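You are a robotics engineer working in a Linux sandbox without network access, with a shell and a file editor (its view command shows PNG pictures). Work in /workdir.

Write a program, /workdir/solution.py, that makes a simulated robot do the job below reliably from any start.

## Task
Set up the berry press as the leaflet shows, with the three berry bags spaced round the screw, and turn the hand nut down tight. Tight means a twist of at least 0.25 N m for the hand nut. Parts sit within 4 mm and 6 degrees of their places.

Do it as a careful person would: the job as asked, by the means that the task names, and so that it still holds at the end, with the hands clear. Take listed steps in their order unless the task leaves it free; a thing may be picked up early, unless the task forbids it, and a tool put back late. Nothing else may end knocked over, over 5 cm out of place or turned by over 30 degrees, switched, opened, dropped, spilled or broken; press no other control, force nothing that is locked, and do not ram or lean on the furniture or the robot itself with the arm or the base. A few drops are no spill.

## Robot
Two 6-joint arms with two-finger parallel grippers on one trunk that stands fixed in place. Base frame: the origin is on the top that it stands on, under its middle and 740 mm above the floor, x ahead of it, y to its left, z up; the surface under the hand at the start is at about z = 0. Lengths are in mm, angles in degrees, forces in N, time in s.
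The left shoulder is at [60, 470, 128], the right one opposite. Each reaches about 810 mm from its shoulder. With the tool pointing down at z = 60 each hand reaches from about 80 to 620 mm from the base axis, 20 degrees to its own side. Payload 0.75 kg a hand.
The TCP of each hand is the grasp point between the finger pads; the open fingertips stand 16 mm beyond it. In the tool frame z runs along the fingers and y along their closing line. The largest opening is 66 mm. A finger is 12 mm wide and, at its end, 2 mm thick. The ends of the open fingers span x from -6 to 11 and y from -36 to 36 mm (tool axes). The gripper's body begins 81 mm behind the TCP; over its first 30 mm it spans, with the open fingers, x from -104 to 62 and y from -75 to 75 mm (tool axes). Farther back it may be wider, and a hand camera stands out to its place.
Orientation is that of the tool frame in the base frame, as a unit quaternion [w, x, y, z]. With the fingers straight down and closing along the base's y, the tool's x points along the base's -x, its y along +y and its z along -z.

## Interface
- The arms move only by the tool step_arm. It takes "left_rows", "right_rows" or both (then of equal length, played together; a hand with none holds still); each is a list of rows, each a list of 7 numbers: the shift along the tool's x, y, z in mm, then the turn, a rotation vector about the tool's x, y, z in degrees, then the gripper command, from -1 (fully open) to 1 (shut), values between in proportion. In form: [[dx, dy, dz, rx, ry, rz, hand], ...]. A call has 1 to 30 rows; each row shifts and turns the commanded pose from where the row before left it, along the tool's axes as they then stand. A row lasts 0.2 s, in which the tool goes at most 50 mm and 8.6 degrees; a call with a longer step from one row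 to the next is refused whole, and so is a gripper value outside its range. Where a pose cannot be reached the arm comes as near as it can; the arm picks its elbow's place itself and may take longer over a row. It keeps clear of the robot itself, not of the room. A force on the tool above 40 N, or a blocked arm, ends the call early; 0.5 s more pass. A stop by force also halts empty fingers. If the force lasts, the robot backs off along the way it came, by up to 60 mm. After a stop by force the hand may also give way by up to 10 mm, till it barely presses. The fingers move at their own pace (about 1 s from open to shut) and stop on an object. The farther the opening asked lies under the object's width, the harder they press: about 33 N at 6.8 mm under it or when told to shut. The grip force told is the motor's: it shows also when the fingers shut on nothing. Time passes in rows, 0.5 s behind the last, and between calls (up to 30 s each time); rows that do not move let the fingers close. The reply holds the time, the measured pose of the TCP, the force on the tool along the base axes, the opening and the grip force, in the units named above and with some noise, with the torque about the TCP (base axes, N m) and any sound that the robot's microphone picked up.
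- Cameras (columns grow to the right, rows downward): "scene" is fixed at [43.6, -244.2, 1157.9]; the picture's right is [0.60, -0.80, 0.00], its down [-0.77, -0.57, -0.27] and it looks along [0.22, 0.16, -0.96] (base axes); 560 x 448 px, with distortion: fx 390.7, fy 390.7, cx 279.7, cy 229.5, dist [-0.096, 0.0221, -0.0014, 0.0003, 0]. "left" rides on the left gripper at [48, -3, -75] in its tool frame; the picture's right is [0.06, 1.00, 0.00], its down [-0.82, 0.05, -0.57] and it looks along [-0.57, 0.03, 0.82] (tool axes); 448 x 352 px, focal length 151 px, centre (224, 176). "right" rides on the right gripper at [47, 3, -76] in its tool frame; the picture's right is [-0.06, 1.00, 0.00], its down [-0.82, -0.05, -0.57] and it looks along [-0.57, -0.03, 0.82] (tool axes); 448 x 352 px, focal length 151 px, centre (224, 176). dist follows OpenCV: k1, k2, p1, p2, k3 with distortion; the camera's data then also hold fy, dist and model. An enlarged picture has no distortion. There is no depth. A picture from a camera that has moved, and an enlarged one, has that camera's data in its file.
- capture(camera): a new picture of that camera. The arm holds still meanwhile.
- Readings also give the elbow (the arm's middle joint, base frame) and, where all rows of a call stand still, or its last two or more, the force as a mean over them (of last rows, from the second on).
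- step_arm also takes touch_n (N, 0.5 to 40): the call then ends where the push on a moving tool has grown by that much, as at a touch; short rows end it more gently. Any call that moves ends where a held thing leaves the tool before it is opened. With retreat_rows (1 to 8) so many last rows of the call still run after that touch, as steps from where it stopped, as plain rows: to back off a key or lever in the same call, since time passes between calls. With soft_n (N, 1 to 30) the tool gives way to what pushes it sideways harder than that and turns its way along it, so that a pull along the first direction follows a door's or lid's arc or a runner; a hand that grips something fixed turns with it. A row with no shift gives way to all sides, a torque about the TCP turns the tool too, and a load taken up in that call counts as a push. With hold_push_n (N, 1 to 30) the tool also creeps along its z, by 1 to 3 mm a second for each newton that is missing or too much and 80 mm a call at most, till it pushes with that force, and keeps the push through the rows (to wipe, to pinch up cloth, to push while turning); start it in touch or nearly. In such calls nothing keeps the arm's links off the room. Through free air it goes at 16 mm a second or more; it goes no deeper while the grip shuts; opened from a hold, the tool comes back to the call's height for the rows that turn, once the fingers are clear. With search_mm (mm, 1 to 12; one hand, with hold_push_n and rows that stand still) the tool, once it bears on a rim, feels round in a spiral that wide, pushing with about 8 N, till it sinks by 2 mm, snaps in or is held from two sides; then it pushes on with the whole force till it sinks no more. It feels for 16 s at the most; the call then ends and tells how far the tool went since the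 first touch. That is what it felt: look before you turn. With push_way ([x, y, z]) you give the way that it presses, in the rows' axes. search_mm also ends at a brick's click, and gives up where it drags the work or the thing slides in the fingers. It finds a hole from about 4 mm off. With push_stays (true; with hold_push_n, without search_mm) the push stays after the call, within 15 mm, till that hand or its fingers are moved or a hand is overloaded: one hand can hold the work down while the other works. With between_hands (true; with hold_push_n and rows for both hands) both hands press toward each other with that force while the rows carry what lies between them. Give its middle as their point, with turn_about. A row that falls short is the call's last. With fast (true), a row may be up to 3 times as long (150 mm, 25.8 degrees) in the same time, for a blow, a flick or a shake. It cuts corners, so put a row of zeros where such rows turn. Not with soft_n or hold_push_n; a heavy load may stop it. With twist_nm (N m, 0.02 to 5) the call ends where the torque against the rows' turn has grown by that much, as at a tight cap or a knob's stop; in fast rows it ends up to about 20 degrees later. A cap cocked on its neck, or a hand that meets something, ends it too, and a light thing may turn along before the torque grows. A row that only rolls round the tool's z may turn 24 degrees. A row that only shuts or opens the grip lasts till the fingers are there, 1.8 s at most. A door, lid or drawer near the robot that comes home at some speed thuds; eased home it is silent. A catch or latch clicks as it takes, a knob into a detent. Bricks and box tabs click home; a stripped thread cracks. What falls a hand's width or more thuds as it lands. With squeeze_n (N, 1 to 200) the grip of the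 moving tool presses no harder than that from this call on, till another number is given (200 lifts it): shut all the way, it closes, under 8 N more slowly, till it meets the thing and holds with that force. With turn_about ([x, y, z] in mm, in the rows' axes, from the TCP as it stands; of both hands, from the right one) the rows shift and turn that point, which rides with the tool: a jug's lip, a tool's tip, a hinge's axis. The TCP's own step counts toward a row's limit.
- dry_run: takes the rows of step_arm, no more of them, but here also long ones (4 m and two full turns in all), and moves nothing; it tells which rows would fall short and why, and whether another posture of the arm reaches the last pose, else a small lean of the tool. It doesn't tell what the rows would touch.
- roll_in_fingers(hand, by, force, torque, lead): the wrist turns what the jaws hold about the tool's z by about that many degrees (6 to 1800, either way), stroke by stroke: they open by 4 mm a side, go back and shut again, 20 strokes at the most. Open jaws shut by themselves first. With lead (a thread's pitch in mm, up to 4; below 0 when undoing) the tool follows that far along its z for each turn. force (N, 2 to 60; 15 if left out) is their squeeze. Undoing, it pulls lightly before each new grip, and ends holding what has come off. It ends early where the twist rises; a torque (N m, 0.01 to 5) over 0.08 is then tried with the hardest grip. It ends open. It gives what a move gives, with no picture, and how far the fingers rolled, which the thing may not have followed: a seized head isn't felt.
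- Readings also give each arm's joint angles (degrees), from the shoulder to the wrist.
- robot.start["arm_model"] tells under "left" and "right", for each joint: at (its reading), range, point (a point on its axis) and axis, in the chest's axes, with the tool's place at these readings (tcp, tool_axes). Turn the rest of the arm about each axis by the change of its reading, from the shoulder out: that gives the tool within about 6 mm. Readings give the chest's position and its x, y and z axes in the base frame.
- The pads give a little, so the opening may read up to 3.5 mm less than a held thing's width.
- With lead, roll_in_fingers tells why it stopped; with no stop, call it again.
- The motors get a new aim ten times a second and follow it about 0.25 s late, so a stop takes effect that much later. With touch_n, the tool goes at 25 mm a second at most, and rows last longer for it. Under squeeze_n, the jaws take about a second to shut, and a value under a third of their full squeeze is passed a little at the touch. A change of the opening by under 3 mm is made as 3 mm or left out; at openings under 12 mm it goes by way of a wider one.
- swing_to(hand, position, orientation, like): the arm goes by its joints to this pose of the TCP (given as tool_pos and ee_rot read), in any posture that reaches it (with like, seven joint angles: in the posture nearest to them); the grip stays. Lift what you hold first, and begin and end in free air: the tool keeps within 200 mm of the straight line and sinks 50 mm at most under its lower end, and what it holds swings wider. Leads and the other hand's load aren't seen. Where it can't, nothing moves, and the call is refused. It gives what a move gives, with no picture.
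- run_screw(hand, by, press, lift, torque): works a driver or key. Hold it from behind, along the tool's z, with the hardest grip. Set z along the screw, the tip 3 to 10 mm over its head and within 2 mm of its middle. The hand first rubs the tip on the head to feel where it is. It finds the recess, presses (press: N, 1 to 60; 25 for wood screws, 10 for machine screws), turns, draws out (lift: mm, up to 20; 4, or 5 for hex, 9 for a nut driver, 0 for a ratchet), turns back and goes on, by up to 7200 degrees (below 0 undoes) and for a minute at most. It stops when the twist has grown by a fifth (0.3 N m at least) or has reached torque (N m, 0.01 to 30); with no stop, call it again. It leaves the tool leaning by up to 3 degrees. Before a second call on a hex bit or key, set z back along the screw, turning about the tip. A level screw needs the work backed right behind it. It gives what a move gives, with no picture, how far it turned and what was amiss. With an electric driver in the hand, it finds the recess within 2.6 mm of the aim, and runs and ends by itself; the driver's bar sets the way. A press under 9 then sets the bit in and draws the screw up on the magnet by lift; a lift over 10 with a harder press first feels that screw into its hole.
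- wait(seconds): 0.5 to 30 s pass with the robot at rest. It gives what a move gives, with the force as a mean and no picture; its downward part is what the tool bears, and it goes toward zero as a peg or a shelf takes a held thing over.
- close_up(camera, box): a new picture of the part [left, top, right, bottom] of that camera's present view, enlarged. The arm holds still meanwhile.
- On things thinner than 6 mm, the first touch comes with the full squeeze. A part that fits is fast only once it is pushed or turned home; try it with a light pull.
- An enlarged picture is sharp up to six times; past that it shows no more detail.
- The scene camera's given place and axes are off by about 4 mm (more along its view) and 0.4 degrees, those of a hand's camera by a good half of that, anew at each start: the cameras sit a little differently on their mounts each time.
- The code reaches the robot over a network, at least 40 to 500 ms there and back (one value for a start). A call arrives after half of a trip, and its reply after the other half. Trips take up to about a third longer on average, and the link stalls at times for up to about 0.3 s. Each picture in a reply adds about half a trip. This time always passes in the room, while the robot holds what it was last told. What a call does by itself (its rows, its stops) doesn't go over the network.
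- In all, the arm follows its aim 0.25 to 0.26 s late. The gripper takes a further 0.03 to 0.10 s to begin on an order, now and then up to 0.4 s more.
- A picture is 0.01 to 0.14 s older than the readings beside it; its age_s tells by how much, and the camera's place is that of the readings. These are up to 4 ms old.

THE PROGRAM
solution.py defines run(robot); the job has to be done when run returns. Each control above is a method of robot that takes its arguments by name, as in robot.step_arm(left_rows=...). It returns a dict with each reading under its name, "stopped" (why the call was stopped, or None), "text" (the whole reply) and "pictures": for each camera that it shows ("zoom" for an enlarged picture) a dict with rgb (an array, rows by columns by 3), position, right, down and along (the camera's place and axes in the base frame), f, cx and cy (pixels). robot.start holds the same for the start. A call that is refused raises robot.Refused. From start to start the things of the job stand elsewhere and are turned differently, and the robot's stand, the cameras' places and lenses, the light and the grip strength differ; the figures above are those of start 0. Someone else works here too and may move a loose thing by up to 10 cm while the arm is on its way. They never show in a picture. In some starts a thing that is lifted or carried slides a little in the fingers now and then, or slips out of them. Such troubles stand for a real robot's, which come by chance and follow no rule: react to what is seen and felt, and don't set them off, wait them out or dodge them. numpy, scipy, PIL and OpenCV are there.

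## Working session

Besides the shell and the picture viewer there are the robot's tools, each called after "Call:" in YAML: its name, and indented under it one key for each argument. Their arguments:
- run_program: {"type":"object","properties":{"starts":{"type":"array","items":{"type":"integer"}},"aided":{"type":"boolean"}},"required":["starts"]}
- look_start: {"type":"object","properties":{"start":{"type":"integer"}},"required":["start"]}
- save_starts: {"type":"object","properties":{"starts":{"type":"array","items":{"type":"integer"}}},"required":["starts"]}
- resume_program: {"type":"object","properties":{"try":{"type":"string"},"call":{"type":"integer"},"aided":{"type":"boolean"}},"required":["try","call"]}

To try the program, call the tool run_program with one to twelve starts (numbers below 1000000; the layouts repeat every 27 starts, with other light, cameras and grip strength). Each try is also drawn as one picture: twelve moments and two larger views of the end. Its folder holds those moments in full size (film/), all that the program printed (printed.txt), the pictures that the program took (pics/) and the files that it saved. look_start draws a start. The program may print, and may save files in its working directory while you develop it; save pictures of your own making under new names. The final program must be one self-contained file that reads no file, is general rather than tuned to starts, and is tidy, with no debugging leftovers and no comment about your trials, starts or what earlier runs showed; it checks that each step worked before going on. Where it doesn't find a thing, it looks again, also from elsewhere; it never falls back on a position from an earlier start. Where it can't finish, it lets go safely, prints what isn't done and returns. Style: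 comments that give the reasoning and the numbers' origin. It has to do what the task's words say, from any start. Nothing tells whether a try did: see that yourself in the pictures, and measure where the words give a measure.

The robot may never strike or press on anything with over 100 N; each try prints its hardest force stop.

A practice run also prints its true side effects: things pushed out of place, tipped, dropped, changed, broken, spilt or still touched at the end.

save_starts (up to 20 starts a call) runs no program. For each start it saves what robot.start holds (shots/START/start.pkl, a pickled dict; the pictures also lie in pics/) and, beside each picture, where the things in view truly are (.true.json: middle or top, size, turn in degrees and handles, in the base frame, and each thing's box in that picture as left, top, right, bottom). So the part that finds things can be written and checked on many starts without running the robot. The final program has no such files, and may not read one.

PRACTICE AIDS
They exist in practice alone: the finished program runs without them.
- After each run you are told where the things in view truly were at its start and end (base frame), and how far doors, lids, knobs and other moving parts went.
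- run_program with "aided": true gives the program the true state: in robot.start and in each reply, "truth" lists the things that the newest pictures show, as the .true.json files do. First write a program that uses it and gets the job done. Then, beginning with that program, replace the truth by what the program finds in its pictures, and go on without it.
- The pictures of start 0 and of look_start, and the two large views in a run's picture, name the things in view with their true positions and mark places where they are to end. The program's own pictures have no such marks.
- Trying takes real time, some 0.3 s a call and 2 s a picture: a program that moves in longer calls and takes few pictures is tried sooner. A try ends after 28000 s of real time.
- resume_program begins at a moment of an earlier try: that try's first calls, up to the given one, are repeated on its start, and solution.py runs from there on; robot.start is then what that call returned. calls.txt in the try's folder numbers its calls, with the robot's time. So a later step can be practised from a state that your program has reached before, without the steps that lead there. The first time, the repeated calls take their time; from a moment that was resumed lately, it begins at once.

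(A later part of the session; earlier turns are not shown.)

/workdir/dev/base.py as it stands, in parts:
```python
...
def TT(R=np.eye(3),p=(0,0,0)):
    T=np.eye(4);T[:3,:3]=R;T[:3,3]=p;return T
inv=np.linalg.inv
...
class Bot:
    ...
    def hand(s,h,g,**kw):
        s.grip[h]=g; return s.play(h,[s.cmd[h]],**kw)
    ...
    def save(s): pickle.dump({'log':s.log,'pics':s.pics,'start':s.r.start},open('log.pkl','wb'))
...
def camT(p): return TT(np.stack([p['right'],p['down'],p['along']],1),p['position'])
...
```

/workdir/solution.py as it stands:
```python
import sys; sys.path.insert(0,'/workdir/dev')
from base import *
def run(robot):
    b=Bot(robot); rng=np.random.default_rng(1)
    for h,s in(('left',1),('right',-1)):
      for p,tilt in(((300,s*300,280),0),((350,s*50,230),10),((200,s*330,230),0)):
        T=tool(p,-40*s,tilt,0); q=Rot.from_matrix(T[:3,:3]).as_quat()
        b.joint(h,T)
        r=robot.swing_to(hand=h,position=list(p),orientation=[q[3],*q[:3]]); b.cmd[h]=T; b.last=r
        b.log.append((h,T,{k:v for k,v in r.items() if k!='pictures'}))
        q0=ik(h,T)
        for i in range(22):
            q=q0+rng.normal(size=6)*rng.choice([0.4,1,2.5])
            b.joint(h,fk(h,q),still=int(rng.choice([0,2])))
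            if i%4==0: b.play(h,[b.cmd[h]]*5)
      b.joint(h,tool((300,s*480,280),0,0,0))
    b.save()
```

View /workdir/m1.png

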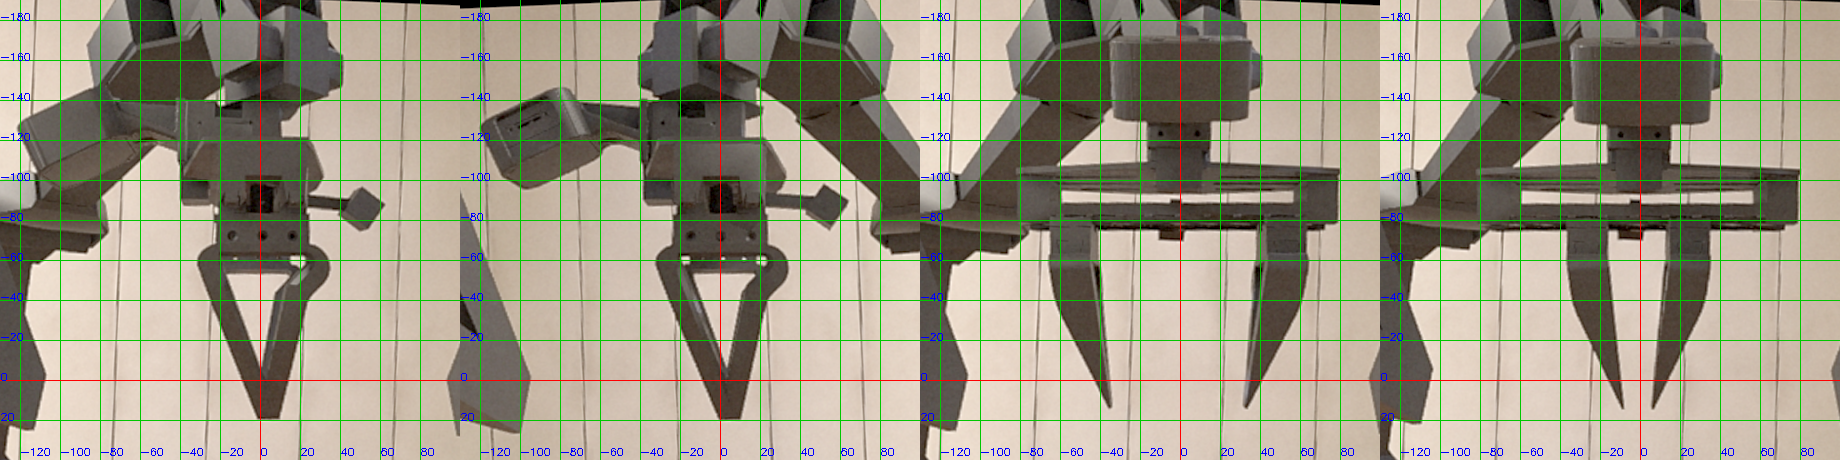

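```bash
cd /workdir/dev; python3 - <<'EOF'
from base import *
np.set_printoptions(precision=3,suppress=True,linewidth=170)
for h in ('left','right'):
    Xs=[];Ls=[]
    for i in list(range(20))+list(range(27,47)):
        d=pickle.load(open(f'../shots/{i}/start.pkl','rb')); m=d['arm_model'][h]; P=np.array(m['point'])
        T=TT(np.array(m['tool_axes']).T,np.array(m['tcp'])+[0,0,128]); X=inv(T)@camT(d['pictures'][h])
        Xs.append(np.r_[X[:3,3],Rot.from_matrix(X[:3,:3]).as_rotvec()/D])
        e=P[3]-P[1]
        Ls.append([np.linalg.norm(e),np.linalg.norm(P[5]-P[3]),np.linalg.norm(m['tcp']-P[5]),np.arccos(e[2]/np.linalg.norm(e))/D-m['at'][1], *(np.linalg.inv(T)@np.r_[P[5]+[0,0,128],1])[:2],d['pictures'][h]['f']])
    print(np.mean(Xs,0),np.std(Xs,0),np.median(Ls,0),np.std(Ls,0))
EOF
```

```text
[ 46.964  -2.808 -75.846 -28.087 -26.464  83.642] [0.346 0.312 0.131 0.055 0.058 0.048] [305.886 299.995 199.712  11.229  -0.092  -0.002 151.   ] [0.028 0.047 0.048 2.546 0.042 0.042 0.   ]
[ 47.216   2.802 -75.779 -26.875 -28.542  90.226] [0.892 0.966 0.189 0.059 0.057 0.048] [305.884 300.004 199.72   11.224  -0.102   0.003 151.   ] [0.026 0.04  0.041 0.006 0.046 0.035 0.   ]
```

```bash
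cd /workdir; ls; ls dev runs; cat dev/base.py
```

```text
dev
m1.png
m2.png
m3.png
mont.py
pics
runs
shots
showstarts.py
solution.py
start0
dev:
__pycache__
base.py
cal1.pkl
cal16.pkl
cal6.pkl
m_cal.py
m_cal2.py
m_grip.py
m_lag.py
m_lag2.py
m_pan.py
pan_fit.pkl
pan_fit2.pkl
showlog.py
vis0.py

runs:
002_start1
003_start1
005_start1
006_start12
007_start12
008_start1
008_start16
008_start6
009_start6
"""Dev helpers for first experiments."""
import numpy as np, pickle, time
from scipy.spatial.transform import Rotation as Rot
D=np.pi/180
def Rx(a): c,s=np.cos(a*D),np.sin(a*D); return np.array([[1,0,0],[0,c,-s],[0,s,c]])
def Ry(a): c,s=np.cos(a*D),np.sin(a*D); return np.array([[c,0,s],[0,1,0],[-s,0,c]])
def Rz(a): c,s=np.cos(a*D),np.sin(a*D); return np.array([[c,-s,0],[s,c,0],[0,0,1]])
def TT(R=np.eye(3),p=(0,0,0)):
    T=np.eye(4);T[:3,:3]=R;T[:3,3]=p;return T
inv=np.linalg.inv
SH={'left':np.array([60,470,128.]),'right':np.array([60,-470,128.])}
SG={'left':np.array([-1,1,1,-1,1,-1.]),'right':np.ones(6)}
LO=np.array([-175,-104,2,-175,-105,-175.]);HI=np.array([175,70,178,175,126,175.])
def fk(h,q):
    A=Rz(q[0]); e=SH[h]+A@Ry(q[1])@[60,0,300]; F=A@Ry(q[1]+q[2]); w=e+F[:,2]*300
    R=F@Rz(q[3])@Ry(q[4])@Rz(q[5]); return TT(R,w+R[:,2]*200)
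def ik(h,T,slack=0):
    w=T[:3,3]-200*T[:3,2]-SH[h]; q1=np.arctan2(w[1],w[0])/D; r=np.hypot(w[0],w[1]); d=np.hypot(r,w[2]); L=np.hypot(60,300)
    c=(d*d-L*L-9e4)/(600*L)
    if abs(c)>1: return None
    b=np.arccos(c); u=np.arctan2(r,w[2])-np.arctan2(300*np.sin(b),L+300*np.cos(b)); o=np.arctan2(60,300)
    q2=(u-o)/D; q3=(b+o)/D
    M=(Rz(q1)@Ry(q2+q3)).T@T[:3,:3]
    q=np.array([q1,q2,q3,np.arctan2(M[1,2],M[0,2])/D,np.arccos(np.clip(M[2,2],-1,1))/D,np.arctan2(M[2,1],-M[2,0])/D])
    return q if np.all(q>=LO-slack)&np.all(q<=HI+slack) else None
def readT(r,h):
    q=r[h+'_ee_rot']; return TT(Rot.from_quat([q[1],q[2],q[3],q[0]]).as_matrix(),r[h+'_tool_pos'])
def readq(r,h): return np.array(r[h+'_joint angles'])[[0,1,3,4,5,6]]*SG[h]
def tool(p,az=0,tilt=0,roll=0):
    """tool leaning so that the fingers point toward azimuth az"""
    return TT(Rz(az)@Ry(180-tilt)@Rz(roll),p)
class Bot:
    def __init__(s,robot):
        s.r=robot; s.last=robot.start; s.cmd={h:readT(s.last,h) for h in SH}; s.grip={h:-1 for h in SH}; s.log=[]; s.pics=[]
    def rows(s,h,Ts):
        out=[];C=s.cmd[h]
        for T in Ts:
            d=inv(C)@T; out.append([*map(float,d[:3,3]),*map(float,Rot.from_matrix(d[:3,:3]).as_rotvec()/D),s.grip[h]]); C=T
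        return out
    def play(s,h,Ts,**kw):
        for i in range(0,len(Ts),30):
            r=s.r.step_arm(**{h+'_rows':s.rows(h,Ts[i:i+30])},**kw); s.last=r; s.cmd[h]=Ts[i:i+30][-1]
            s.log.append((h,s.cmd[h].copy(),{k:v for k,v in r.items() if k!='pictures'}))
            if r['stopped']: print('STOP',r['stopped']); s.cmd[h]=readT(r,h); break
        return r
    def line(s,h,T,step=35,still=0,**kw):
        C=s.cmd[h]; rv=Rot.from_matrix(C[:3,:3].T@T[:3,:3]).as_rotvec()
        n=max(1,int(np.ceil(max(np.linalg.norm(T[:3,3]-C[:3,3])/step,np.linalg.norm(rv)/D/7))))
        return s.play(h,[TT(C[:3,:3]@Rot.from_rotvec(rv*k/n).as_matrix(),C[:3,3]+(T[:3,3]-C[:3,3])*k/n) for k in range(1,n+1)]+[T]*still,**kw)
    def joint(s,h,T,still=0):
        q0=ik(h,s.cmd[h]);q1=ik(h,T)
        if q1 is None: print('no ik',h,T[:3,3]); return None
        n=1
        while True:
            Ts=[fk(h,q0+(q1-q0)*k/n) for k in range(1,n+1)]; R=np.array(s.rows(h,Ts))
            if np.linalg.norm(R[:,:3],axis=1).max()<45 and np.linalg.norm(R[:,3:6],axis=1).max()<8.3: break
            n+=1
        return s.play(h,Ts+[Ts[-1]]*still)
    def hand(s,h,g,**kw):
        s.grip[h]=g; return s.play(h,[s.cmd[h]],**kw)
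    def shot(s,cam,box=None,tag=''):
        p=s.r.capture(camera=cam)['pictures'][cam] if box is None else s.r.close_up(camera=cam,box=[int(b) for b in box])['pictures']['zoom']
        p=dict(p,cam=cam,tag=tag,read={k:v for k,v in s.last.items() if k!='pictures'}); s.pics.append(p); return p
    def save(s): pickle.dump({'log':s.log,'pics':s.pics,'start':s.r.start},open('log.pkl','wb'))
def proj(p,X):
    d=np.asarray(X,float)-p['position']; z=d@p['along']; x=d@p['right']/z; y=d@p['down']/z
    if 'dist' in p:
        k1,k2,p1,p2,k3=p['dist']; r2=x*x+y*y; g=1+k1*r2+k2*r2**2+k3*r2**3
        x,y=x*g+2*p1*x*y+p2*(r2+2*x*x),y*g+p1*(r2+2*y*y)+2*p2*x*y
    return np.stack([p['cx']+p['f']*x,p['cy']+p.get('fy',p['f'])*y],-1)
CAM={}
def camT(p): return TT(np.stack([p['right'],p['down'],p['along']],1),p['position'])
def lookat(b,h,eye,at,spin=0):
    """tool pose whose camera is at eye, looking at 'at'; spin 0: tool's -x side up / away"""
    X=inv(readT(b.r.start,h))@camT(b.r.start['pictures'][h])
    z=np.array(at,float)-eye; z/=np.linalg.norm(z); x=np.cross([0,0,1.],z); x/=np.linalg.norm(x); y=np.cross(z,x)
    return TT(np.stack([x,y,z],1)@Rz(spin),eye)@inv(X)
def zoomat(b,cam,X,half,tag):
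    if cam=='scene': p=b.r.start['pictures']['scene']
    else:
        p=dict(b.r.start['pictures'][cam]); C=readT(b.last,cam)@inv(readT(b.r.start,cam))@camT(p)
        p.update(position=C[:3,3],right=C[:3,0],down=C[:3,1],along=C[:3,2])
    u=proj(p,X); W,H=p['rgb'].shape[1],p['rgb'].shape[0]
    hw,hh=half,half*H/W; u=np.clip(u,[hw,hh],[W-hw,H-hh])
    return b.shot(cam,[u[0]-hw,u[1]-hh,u[0]+hw,u[1]+hh],tag)
```

```bash
cd /workdir; cat dev/vis0.py; cat dev/m_cal2.py; cat dev/showlog.py
```

```text
import cv2, numpy as np, pickle
from base import *
from scipy.optimize import least_squares
def expT(v): return TT(Rot.from_rotvec(np.asarray(v[3:])*D).as_matrix(),v[:3])
def ap(T,X): return X@T[:3,:3].T+T[:3,3]
class V:
    def __init__(s,p):
        s.p=p; s.rgb=p['rgb']; s.T=camT(p); u,_,w=np.linalg.svd(s.T[:3,:3]); s.T[:3,:3]=u@w
        s.f=p['f']; s.c=np.array([p['cx'],p['cy']])-0.5
        s.im=cv2.GaussianBlur(s.rgb.astype(np.float32)/120,(0,0),0.8)
    def px(s,Xc): return Xc[:,:2]/Xc[:,2:]*s.f+s.c
    def search(s,u,n,R):
        t=np.stack([-n[:,1],n[:,0]],1); k=np.arange(-R-1,R+1.01,0.5); a=np.array([-2,-1,0,1,2.])
        G=u[:,None,None]+n[:,None,None]*k[None,:,None,None]+t[:,None,None]*a[None,None,:,None]
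        G=G.reshape(len(u),-1,2).astype(np.float32)
        P=cv2.remap(s.im,G[...,0],G[...,1],cv2.INTER_CUBIC,borderMode=cv2.BORDER_REPLICATE).reshape(len(u),len(k),5,3).mean(2)
        g=np.linalg.norm(P[:,2:]-P[:,:-2],axis=2); k=k[1:-1]
        pk=(g[:,1:-1]>=g[:,2:])&(g[:,1:-1]>g[:,:-2])
        sc=np.where(pk,np.sqrt(g[:,1:-1])*np.exp(-0.5*(k[1:-1]/(0.7*R))**2),0); j=sc.argmax(1)+1; i=np.arange(len(u))
        a,b,c=g[i,j-1],g[i,j],g[i,j+1]; d=k[j]+0.25*(a-c)/np.minimum(a-2*b+c,-1e-9)
        H,W=s.im.shape[:2]; ok=(sc.max(1)>0)&(u[:,0]>3)&(u[:,0]<W-4)&(u[:,1]>3)&(u[:,1]<H-4)
        return np.where(ok,d,0),np.where(ok,b,0)
def seg(a,b,n):
    a,b=np.array(a,float),np.array(b,float); t=(np.arange(n)+1)/(n+1); return np.hstack([a+(b-a)*t[:,None],np.tile((b-a)/np.linalg.norm(b-a),(n,1))])
def circ(r,z,n):
    a=np.arange(n)*2*np.pi/n; return np.stack([r*np.cos(a),r*np.sin(a),0*a+z,-np.sin(a),np.cos(a),0*a],1)
def apE(T,E): return np.hstack([ap(T,E[:,:3]),E[:,3:]@T[:3,:3].T])
def edge_px(v,Ec):
    u=v.px(Ec[:,:3]); t=v.px(Ec[:,:3]+0.01*Ec[:,3:])-u; t/=np.linalg.norm(t,axis=1)[:,None]+1e-12; return u,np.stack([t[:,1],-t[:,0]],1)
def fit(views,fn,x0,prior,Rs=(8,5,3,2,2),gmin=0.02):
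    """fn(x)-> list of edges in camera frames"""
    x=np.array(x0,float)
    for R in Rs:
        obs=[]
        for v,E in zip(views,fn(x)):
            u,n=edge_px(v,E); d,g=v.search(u,n,R); obs.append((u+n*d[:,None],n,g/(g+3*gmin)*(g>gmin)))
        def res(y): return np.concatenate([((v.px(E[:,:3])-o[0])*o[1]).sum(1) for v,E,o in zip(views,fn(y),obs)])
        w0=np.concatenate([o[2] for o in obs])
        for it in range(4):
            r=res(x); J=np.stack([(res(x+1e-3*e)-r)/1e-3 for e in np.eye(len(x))],1)
            w=w0/(1+(r/(R/4))**2)**2
            H=J.T@(J*w[:,None])+np.diag(1/np.array(prior)**2)
            x-=np.linalg.solve(H,J.T@(w*r)+(x-x0)/np.array(prior)**2)
    r=res(x); return x,np.mean((abs(r)<1)&(w0>0)),np.sqrt(np.diag(inv(H)))
def shift(v,Ec,R,sig=2.5):
    u,n=edge_px(v,Ec); gx=cv2.Sobel(v.im,-1,1,0)/8; gy=cv2.Sobel(v.im,-1,0,1)/8
    k=np.round(np.arctan2(n[:,1],n[:,0])/np.pi*8).astype(int)%8; H,W=gx.shape[:2]; S=np.zeros((2*R+1,2*R+1),np.float32)
    mag=np.sqrt((gx**2+gy**2).sum(2))
    for j in range(8):
        a=j*np.pi/8; g=np.linalg.norm(gx*np.cos(a)+gy*np.sin(a),axis=2); e=(g/(mag+1e-6))**8*mag/(mag+0.04)
        e=np.pad(cv2.GaussianBlur(e.astype(np.float32),(0,0),sig),2*R)
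        for x,y in np.round(u[k==j]).astype(int):
            if -R<=x<W+R and -R<=y<H+R: S+=e[y+R:y+3*R+1,x+R:x+3*R+1]
    y,x=np.unravel_index(S.argmax(),S.shape); c=np.median(u,0)
    a=np.append((c-v.c)/v.f,1); b=np.append((c+[x-R,y-R]-v.c)/v.f,1)
    return TT(Rot.align_vectors([b],[a])[0].as_matrix())
def draw(v,Es,sc=2):
    im=cv2.resize(v.rgb,None,fx=sc,fy=sc,interpolation=cv2.INTER_CUBIC)
    for p in v.px(Es[:,:3]):
        if abs(p).max()<3000: cv2.circle(im,tuple(np.round((p+0.5)*sc*16-8).astype(int)),14,(0,255,0),-1,cv2.LINE_AA,4)
    return im
def sheet(ims,cols,name='/workdir/m1.png'):
    h=max(i.shape[0] for i in ims);w=max(i.shape[1] for i in ims); M=np.zeros((h*((len(ims)+cols-1)//cols),w*cols,3),np.uint8)
    for k,i in enumerate(ims): M[k//cols*h:k//cols*h+i.shape[0],k%cols*w:k%cols*w+i.shape[1]]=i
    cv2.imwrite(name,M[...,::-1])
def fitg(views,Cs,model,g0,gprior,Rs=(6,4,3,2,2),gmin=0.02,prior=(10,10,10,3,3,3)):
    """shared geometry g, per-view pose; model(g,eye)->edges (fixed count for fixed eye)"""
    g=np.array(g0,float); ng=len(g); Cs=list(Cs)
    for R in Rs:
        eyes=[inv(C)[:3,3] for C in Cs]; obs=[]; masks=[]
        for v,C,e in zip(views,Cs,eyes):
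            E,m=model(g,e); masks.append(m); u,n=edge_px(v,apE(C,E[m])); d,gr=v.search(u,n,R); obs.append((u+n*d[:,None],n,gr/(gr+3*gmin)*(gr>gmin)))
        for it in range(3):
            N=ng+6*len(views); H=np.zeros((N,N)); b=np.zeros(N); q=[]
            for i,(v,C,e,o,m) in enumerate(zip(views,Cs,eyes,obs,masks)):
                f=lambda E,C:((v.px(ap(C,E[m,:3]))-o[0])*o[1]).sum(1)
                E=model(g,e)[0]; r=f(E,C)
                J=np.stack([(f(model(g+1e-3*k,e)[0],C)-r)/1e-3 for k in np.eye(ng)]+[(f(E,C@expT(1e-3*k))-r)/1e-3 for k in np.eye(6)],1)
                w=o[2]/(1+(r/(R/4))**2)**2; ix=np.r_[:ng,ng+6*i:ng+6*i+6]
                H[np.ix_(ix,ix)]+=J.T@(J*w[:,None]); b[ix]+=J.T@(w*r); q.append(np.mean((abs(r)<0.7)&(o[2]>0)))
            H+=np.diag(1/np.r_[gprior,list(prior)*len(views)]**2); x=-np.linalg.solve(H,b)
            g+=x[:ng]; Cs=[C@expT(x[ng+6*i:ng+6*i+6]) for i,C in enumerate(Cs)]
    return g,Cs,np.array(q),np.sqrt(np.diag(inv(H)))[:ng]
from vis0 import *
np.set_printoptions(precision=2,suppress=True,linewidth=170)
def jac(h,q):
    T=fk(h,q); J=[]
    for e in np.eye(6):
        U=fk(h,q+1e-4*e); J.append(np.r_[(U[:3,3]-T[:3,3])/1e-4/D/1000,Rot.from_matrix(U[:3,:3]@T[:3,:3].T).as_rotvec()/1e-4/D])
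    return np.array(J).T
def grav(q):
    # lever arms (m) of lumped masses about each joint
    def U(q):
        A=Rz(q[0]); e=A@Ry(q[1])@[60,0,300]; F=A@Ry(q[1]+q[2]); w=e+F[:,2]*300; R=F@Rz(q[3])@Ry(q[4])@Rz(q[5])
        return np.array([e[2],w[2]-e[2],R[2,2]*200,R[2,0]*200])/300
    return np.array([-(U(q+1e-3*e)-U(q))/1e-3/D for e in np.eye(6)])  # 6 x 4
for st in (1,16,6):
    out,log,start=pickle.load(open(f'cal{st}.pkl','rb'))
    for h in ('left','right'):
        O=[o for o in out if o['h']==h and o['q']>0.7]
        lg=[l for l in log if l[0]==h]
        for o in O:
            o['Tr']=readT(o['read'],h); o['q6']=ik(h,o['Tr'],99); o['X']=inv(o['Tr'])@o['Tread']; o['G']=grav(o['q6'])
            k=[i for i,l in enumerate(lg) if l[2]['time_s']==o['read']['time_s']][0]
            j=k-1
            while j>0 and abs(readq(lg[j][2],h)-o['q6']).max()<1: j-=1
            o['dir']=np.sign(o['q6']-readq(lg[j][2],h)); o['lag']=o['q6']-ik(h,lg[k][1],99)
        def res(x,mode):
            r=[]
            for o in O:
                G=o['G']; q=o['q6']+x[:6]
                if mode>=1:
                    q=q+np.array([0,x[15]*G[1,0]+x[16]*G[1,1]+x[17]*G[1,2],x[18]*G[2,1]+x[19]*G[2,2],x[20]*G[3,2],x[21]*G[4,2]+x[22]*G[4,3],x[23]*G[5,3]])
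                if mode>=2: q=q+x[24:30]*o['dir']
                if mode>=3: q=q+np.array([0,0,0,x[30]*np.tanh(20*G[3,2]),x[31]*np.tanh(20*G[4,2]),x[32]*np.tanh(20*G[5,3])])
                C=fk(h,q)@o['X']@expT(x[6:12]); Pp=o['P']@expT([x[12],x[13],0,0,0,x[14]])
                Tt=Pp@inv(o['C']); Xi=inv(o['X']); A=Tt@Xi; B=C@Xi
                r.append(np.r_[A[:3,3]-B[:3,3],Rot.from_matrix(A[:3,:3]@B[:3,:3].T).as_rotvec()/D*3])
            return np.r_[np.ravel(r),x*0.05]
        r=res(np.zeros(33),0)[:-33].reshape(-1,6); print(st,h,len(O),'raw rms',np.sqrt((r**2).mean(0))/[1,1,1,3,3,3])
        for mode in (0,1,2,3):
            s=least_squares(res,np.zeros(33),args=(mode,),loss='soft_l1',max_nfev=12); r=s.fun[:-33].reshape(-1,6)
            print('   ',mode,np.sqrt((r**2).mean(0))/[1,1,1,3,3,3], s.x[:6],s.x[6:15] if mode==3 else '')
        print('      ',s.x[15:24],s.x[24:30],s.x[30:])
        Lg=np.array([o['lag'] for o in O]); Dr=np.array([o['dir'] for o in O])
        print('   lag*dir mean',(Lg*Dr).mean(0),'sd',(Lg*Dr).std(0),'mean lag',Lg.mean(0))
import sys,pickle
from PIL import Image, ImageDraw
L=pickle.load(open(sys.argv[1]+'/log.pkl','rb')); cols=int(sys.argv[2]); sc=float(sys.argv[3]); sel=sys.argv[4:]
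P=[(i,p) for i,p in enumerate(L['pics']) if p['tag'] in sel or str(i) in sel or any(s.endswith('*') and p['tag'].startswith(s[:-1]) for s in sel)]
w=int(max(p['rgb'].shape[1] for i,p in P)*sc);h=int(max(p['rgb'].shape[0] for i,p in P)*sc)
M=Image.new('RGB',(w*cols,h*((len(P)+cols-1)//cols)))
for k,(i,p) in enumerate(P):
    im=Image.fromarray(p['rgb']); im=im.resize((int(im.width*sc),int(im.height*sc)),Image.LANCZOS); ImageDraw.Draw(im).text((3,3),'%d %s'%(i,p['tag']),fill=(0,255,0)); M.paste(im,((k%cols)*w,(k//cols)*h))
M.save('/workdir/m1.png')
```

```bash
cd /workdir; cat dev/m_cal.py; cat dev/m_pan.py; cat solution.py; ls start0/pics shots/0 runs/003_start1; cat shots/0/pics/000_scene.true.json | head -80
```

```text
from vis0 import *
import sys
np.set_printoptions(precision=2,suppress=True,linewidth=170)
ri,ro,l,h,rp,hr,rr,rt=59.9,74.36,33.5,46.1,82.05,42,98.9,6.1; c=[(ri,-l/2,h),(ro,-l/2,h),(ro,l/2,h),(ri,l/2,h)]
S=np.vstack([seg(c[i],c[(i+1)%4],n) for i,n in enumerate((3,6,3,6))])
E=np.vstack([apE(TT(Rz(36*k)),S) for k in range(10)]+[circ(rp,h,30),circ(104,hr,40),circ(rr,hr,30),circ(rt,170,24)])
for st in (1,16,6):
    L=pickle.load(open(f'../runs/008_start{st}/log.pkl','rb'))
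    t=[t for t in L['start']['truth'] if t['name']=='press pan'][0]
    P=TT(Rz(180),(t['centre'][0]+10,t['centre'][1],0)); out=[]
    for i,p in enumerate(L['pics']):
        v=V(p); C0=inv(v.T)@P; best=None
        for yaw in (0,-4,4):
            C=C0@TT(Rz(yaw)); C=shift(v,apE(C,E),90)@C
            for Rs in((12,8,5),(5,3,2,2)):
                x,q,sd=fit([v],lambda x:[apE(C@expT(x),E)],np.zeros(6),[10,10,10,3,3,3],Rs=Rs); C=C@expT(x)
            if best is None or q>best[0]: best=(q,C,sd)
            if q>0.75: break
        q,C,sd=best
        out.append(dict(h=p['cam'],q=q,sd=sd,C=C,Tread=v.T,read=p['read'],P=P))
    print(st,np.round([o['q'] for o in out],2))
    pickle.dump((out,L['log'],{k:v for k,v in L['start'].items() if k!='pictures'}),open(f'cal{st}.pkl','wb'))
from vis0 import *
np.set_printoptions(precision=2,suppress=True,linewidth=170)
Cs,ps=pickle.load(open('pan_fit.pkl','rb')); keep=[0,1,2,3,4,6,7,8,9,10,14,15,16,17,18,19]
vs=[V(ps[i]) for i in keep]; Cs=[Cs[i] for i in keep]
def pan(g,eye):
    ri,ro,l,h,rp,hr,rr,rt=g; c=[(ri,-l/2,h),(ro,-l/2,h),(ro,l/2,h),(ri,l/2,h)]
    S=np.vstack([seg(c[i],c[(i+1)%4],n) for i,n in enumerate((3,6,3,6))])
    E=np.vstack([apE(TT(Rz(36*k)),S) for k in range(10)]+[circ(rp,h,40),circ(104,hr,50),circ(rr,hr,40),circ(rt,170,24),circ(104,0,60)])
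    m=np.ones(len(E),bool); m[-60:]=((eye-E[-60:,:3])[:,:2]*E[-60:,:2]).sum(1)>0
    return E,m
g=[60.15,74.31,33.21,46.1,82.3,41.8,98.86,6.25]
for it in range(3):
    g,Cs,q,sd=fitg(vs,Cs,pan,g,[3]*8); print(g,sd,q)
P=TT(Rz(180),(340,100,0))
for v,C in zip(vs,Cs):
    Tt=P@inv(C); h=v.p['cam']
    if h=='scene': print(Tt[:3,3]-v.T[:3,3],Rot.from_matrix(Tt[:3,:3]@v.T[:3,:3].T).as_rotvec()/D); continue
    Tr=readT(v.p['read'],h); Ttool=Tt@inv(v.T)@Tr
    print(h,readq(v.p['read'],h),Ttool[:3,3]-Tr[:3,3],Rot.from_matrix(Ttool[:3,:3]@Tr[:3,:3].T).as_rotvec()/D, ik(h,Ttool)-readq(v.p['read'],h))
pickle.dump((Cs,[v.p for v in vs]),open('pan_fit2.pkl','wb'))
sheet([draw(vs[i],apE(Cs[i],pan(g,inv(Cs[i])[:3,3])[0][pan(g,inv(Cs[i])[:3,3])[1]]),2) for i in (3,14)],2)
import sys; sys.path.insert(0,'/workdir/dev')
from base import *
def run(robot):
    b=Bot(robot); rng=np.random.default_rng(1)
    for h,s in(('left',1),('right',-1)):
      for p,tilt in(((300,s*300,280),0),((350,s*50,230),10),((200,s*330,230),0)):
        T=tool(p,-40*s,tilt,0); q=Rot.from_matrix(T[:3,:3]).as_quat()
        b.joint(h,T)
        r=robot.swing_to(hand=h,position=list(p),orientation=[q[3],*q[:3]]); b.cmd[h]=T; b.last=r
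        b.log.append((h,T,{k:v for k,v in r.items() if k!='pictures'}))
        q0=ik(h,T)
        for i in range(22):
            q=q0+rng.normal(size=6)*rng.choice([0.4,1,2.5])
            b.joint(h,fk(h,q),still=int(rng.choice([0,2])))
            if i%4==0: b.play(h,[b.cmd[h]]*5)
      b.joint(h,tool((300,s*480,280),0,0,0))
    b.save()
runs/003_start1:
calls.txt
film
film.png
pics
printed.txt
solution.py
z_hoop.png
z_l1.png
z_l2.png
z_l3.png
z_l4.png
z_leaf.png
z_nut.png
z_pan.png
z_rack.png
z_ram.png
z_staves.png

shots/0:
pics
start.pkl

start0/pics:
000_left.json
000_left.png
000_right.json
000_right.png
000_scene.json
000_scene.png
{"time_s": 0.0, "things": [{"name": "press pan", "centre": [287.0, -86.0, 85.0], "size": [208.0, 228.0, 170.0], "yaw": -99.0, "tilt": 0, "foot_top_z": [0.0, 170.0], "box": [250, 203, 320, 273]}, {"name": "drain plate", "centre": [570.0, -397.0, 10.0], "size": [114.0, 111.0, 20.0], "yaw": -9.0, "tilt": 0, "foot_top_z": [0.0, 20.0], "box": [399, 210, 435, 246]}, {"name": "berry bag", "centre": [474.0, 40.0, 25.0], "size": [43.0, 42.0, 50.0], "yaw": -90.0, "tilt": 0, "foot_top_z": [0.0, 50.0], "box": [279, 163, 293, 179]}, {"name": "berry bag", "centre": [470.0, 147.0, 25.0], "size": [43.0, 42.0, 50.0], "yaw": -45.0, "tilt": 0, "foot_top_z": [0.0, 50.0], "box": [251, 145, 266, 162]}, {"name": "stave", "centre": [147.0, 97.0, 54.0], "size": [14.0, 33.0, 108.0], "yaw": -104.0, "tilt": 0, "foot_top_z": [0.0, 108.0], "box": [197, 230, 213, 248]}, {"name": "stave", "centre": [227.0, 231.0, 54.0], "size": [14.0, 33.0, 108.0], "yaw": -57.0, "tilt": 0, "foot_top_z": [0.0, 108.0], "box": [182, 184, 194, 204]}, {"name": "stave", "centre": [282.0, 250.0, 54.0], "size": [14.0, 33.0, 108.0], "yaw": 133.0, "tilt": 0, "foot_top_z": [0.0, 108.0], "box":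 [190, 166, 200, 187]}, {"name": "stave", "centre": [485.0, 225.0, 54.0], "size": [14.0, 33.0, 108.0], "yaw": 1.0, "tilt": 0, "foot_top_z": [0.0, 108.0], "box": [235, 123, 248, 145]}, {"name": "stave", "centre": [107.0, 233.0, 54.0], "size": [14.0, 33.0, 108.0], "yaw": -170.0, "tilt": 0, "foot_top_z": [0.0, 108.0], "box": [152, 214, 172, 232]}, {"name": "stave", "centre": [231.0, 82.0, 54.0], "size": [14.0, 33.0, 108.0], "yaw": -79.0, "tilt": 0, "foot_top_z": [0.0, 108.0], "box": [220, 210, 234, 230]}, {"name": "stave", "centre": [297.0, 379.0, 54.0], "size": [14.0, 33.0, 108.0], "yaw": -156.0, "tilt": 0, "foot_top_z": [0.0, 108.0], "box": [158, 142, 176, 161]}, {"name": "stave", "centre": [252.0, 128.0, 54.0], "size": [14.0, 33.0, 108.0], "yaw": 26.0, "tilt": 0, "foot_top_z": [0.0, 108.0], "box": [211, 198, 226, 214]}, {"name": "stave", "centre": [68.0, 298.0, 54.0], "size": [14.0, 33.0, 108.0], "yaw": 167.0, "tilt": 0, "foot_top_z": [0.0, 108.0], "box": [128, 212, 147, 230]}, {"name": "stave", "centre": [204.0, 128.0, 54.0], "size": [14.0, 33.0, 108.0], "yaw": 111.0, "tilt": 0, "foot_top_z": [0.0, 108.0], "box": [203, 208, 216, 229]}, {"name": "hoop", "centre": [258.0, -500.0, 8.0], "size": [196.0, 152.0, 16.0], "yaw": -147.0, "tilt": 0, "foot_top_z": [0.0, 16.0], "box": [378, 296, 420, 366]}, {"name": "ram", "centre": [407.0, -296.0, 28.0], "size": [112.0, 109.0, 56.0], "yaw": -94.0, "tilt": 0, "foot_top_z": [0.0, 56.0], "box": [344, 231, 381, 268]}]}
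```

View /workdir/start0/pics/000_scene.png

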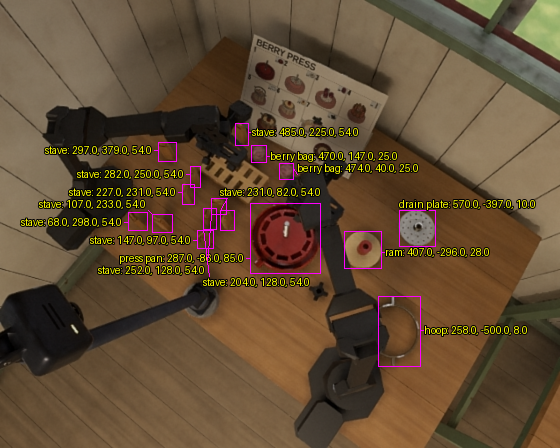

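```bash
cd /workdir; python3 -c "
from PIL import Image
ims=[Image.open('runs/003_start1/z_%s.png'%n) for n in ['l1','l2','l3','l4','rack','staves']]
w,h=ims[0].size
M=Image.new('RGB',(w*3,h*2))
for k,i in enumerate(ims): M.paste(i,((k%3)*w,(k//3)*h))
M.save('m1.png')
"; python3 -c "
import pickle
for r in ['006_start12','007_start12']:
    L=pickle.load(open('/workdir/runs/'+r+'/log.pkl','rb')); print(r,[(i,p['tag'],p['cam']) for i,p in enumerate(L['pics'])])
"
```

```text
006_start12 [(0, 'pan_scene', 'scene'), (1, 'pan_wide', 'left'), (2, 'pan', 'left'), (3, 'pan_wide', 'left'), (4, 'pan', 'left'), (5, 'pan_wide', 'left'), (6, 'pan', 'left'), (7, 'pan_wide', 'left'), (8, 'pan', 'left'), (9, 'pan_wide', 'left'), (10, 'pan', 'left'), (11, 'pan_wide', 'left'), (12, 'pan', 'left'), (13, 'pan_wide', 'left'), (14, 'pan', 'left'), (15, 'pan_wide', 'left'), (16, 'pan', 'left'), (17, 'pan_wide', 'left'), (18, 'pan', 'left'), (19, 'pan_wide', 'left'), (20, 'pan', 'left'), (21, 'pan_wide', 'left'), (22, 'pan', 'left'), (23, 'pan_wide', 'left'), (24, 'pan', 'left'), (25, 'pan_wide', 'left'), (26, 'pan', 'left'), (27, 'pan_wide', 'left'), (28, 'pan', 'left'), (29, 'pan_wide', 'left'), (30, 'pan', 'left'), (31, 'pan_wide', 'left'), (32, 'pan', 'left'), (33, 'pan_wide', 'left'), (34, 'pan', 'left'), (35, 'grip_a_wide', 'right'), (36, 'grip_a', 'right'), (37, 'grip_b_wide', 'right'), (38, 'grip_b', 'right'), (39, 'grip_c_wide', 'right'), (40, 'grip_c', 'right'), (41, 'grip_d_wide', 'right'), (42, 'grip_d', 'right')]
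007_start12 [(0, 'grip', 'right'), (1, 'grip', 'right'), (2, 'grip', 'right'), (3, 'grip', 'right'), (4, 'grip', 'right'), (5, 'grip', 'right'), (6, 'own', 'left'), (7, 'own', 'left'), (8, 'grip', 'right'), (9, 'grip', 'right'), (10, 'own', 'left'), (11, 'ram', 'right'), (12, 'ram', 'right'), (13, 'ram', 'right'), (14, 'plate', 'right'), (15, 'hoop', 'right'), (16, 'hoop', 'right'), (17, 'nut', 'right'), (18, 'nut', 'right'), (19, 'nut', 'right'), (20, 'pan', 'right'), (21, 'pan', 'right'), (22, 'stave', 'left'), (23, 'stave', 'left'), (24, 'stave', 'left'), (25, 'stave', 'left'), (26, 'stave', 'left'), (27, 'stave', 'left'), (28, 'stave', 'left'), (29, 'stave', 'left'), (30, 'stave', 'left'), (31, 'stave', 'left'), (32, 'lying', 'scene')]
```

View /workdir/m1.png

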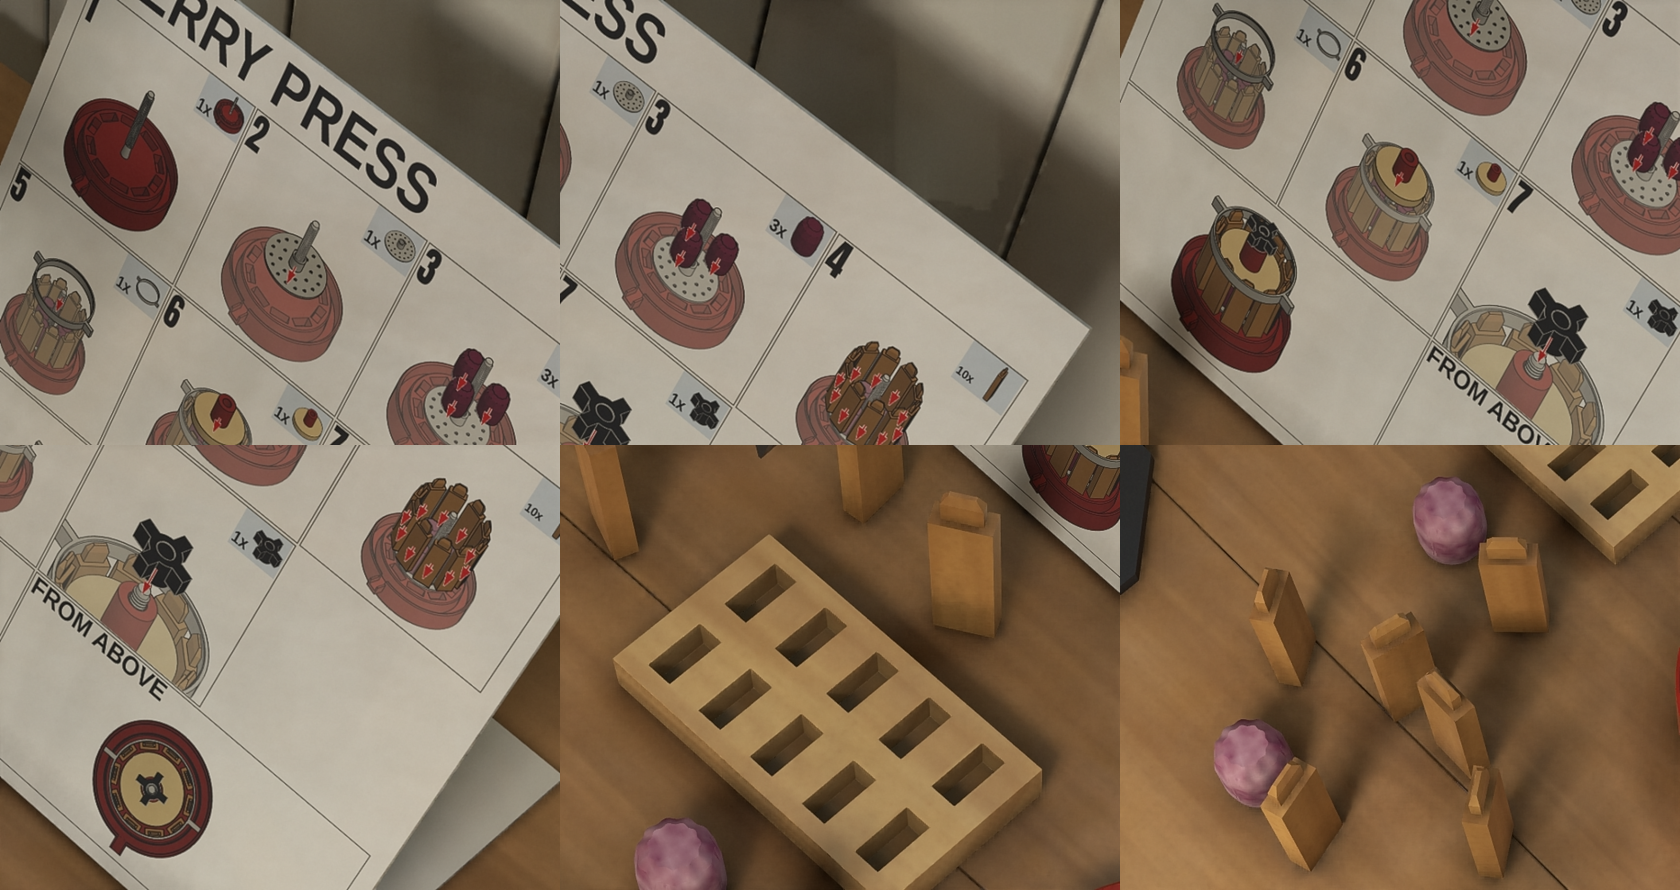

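```bash
cd /workdir; python3 dev/showlog.py runs/007_start12 4 1 6 7 10 11 12 13 15 16 17 18 19 20 21 22 23 24
```

```text
(no output)
```

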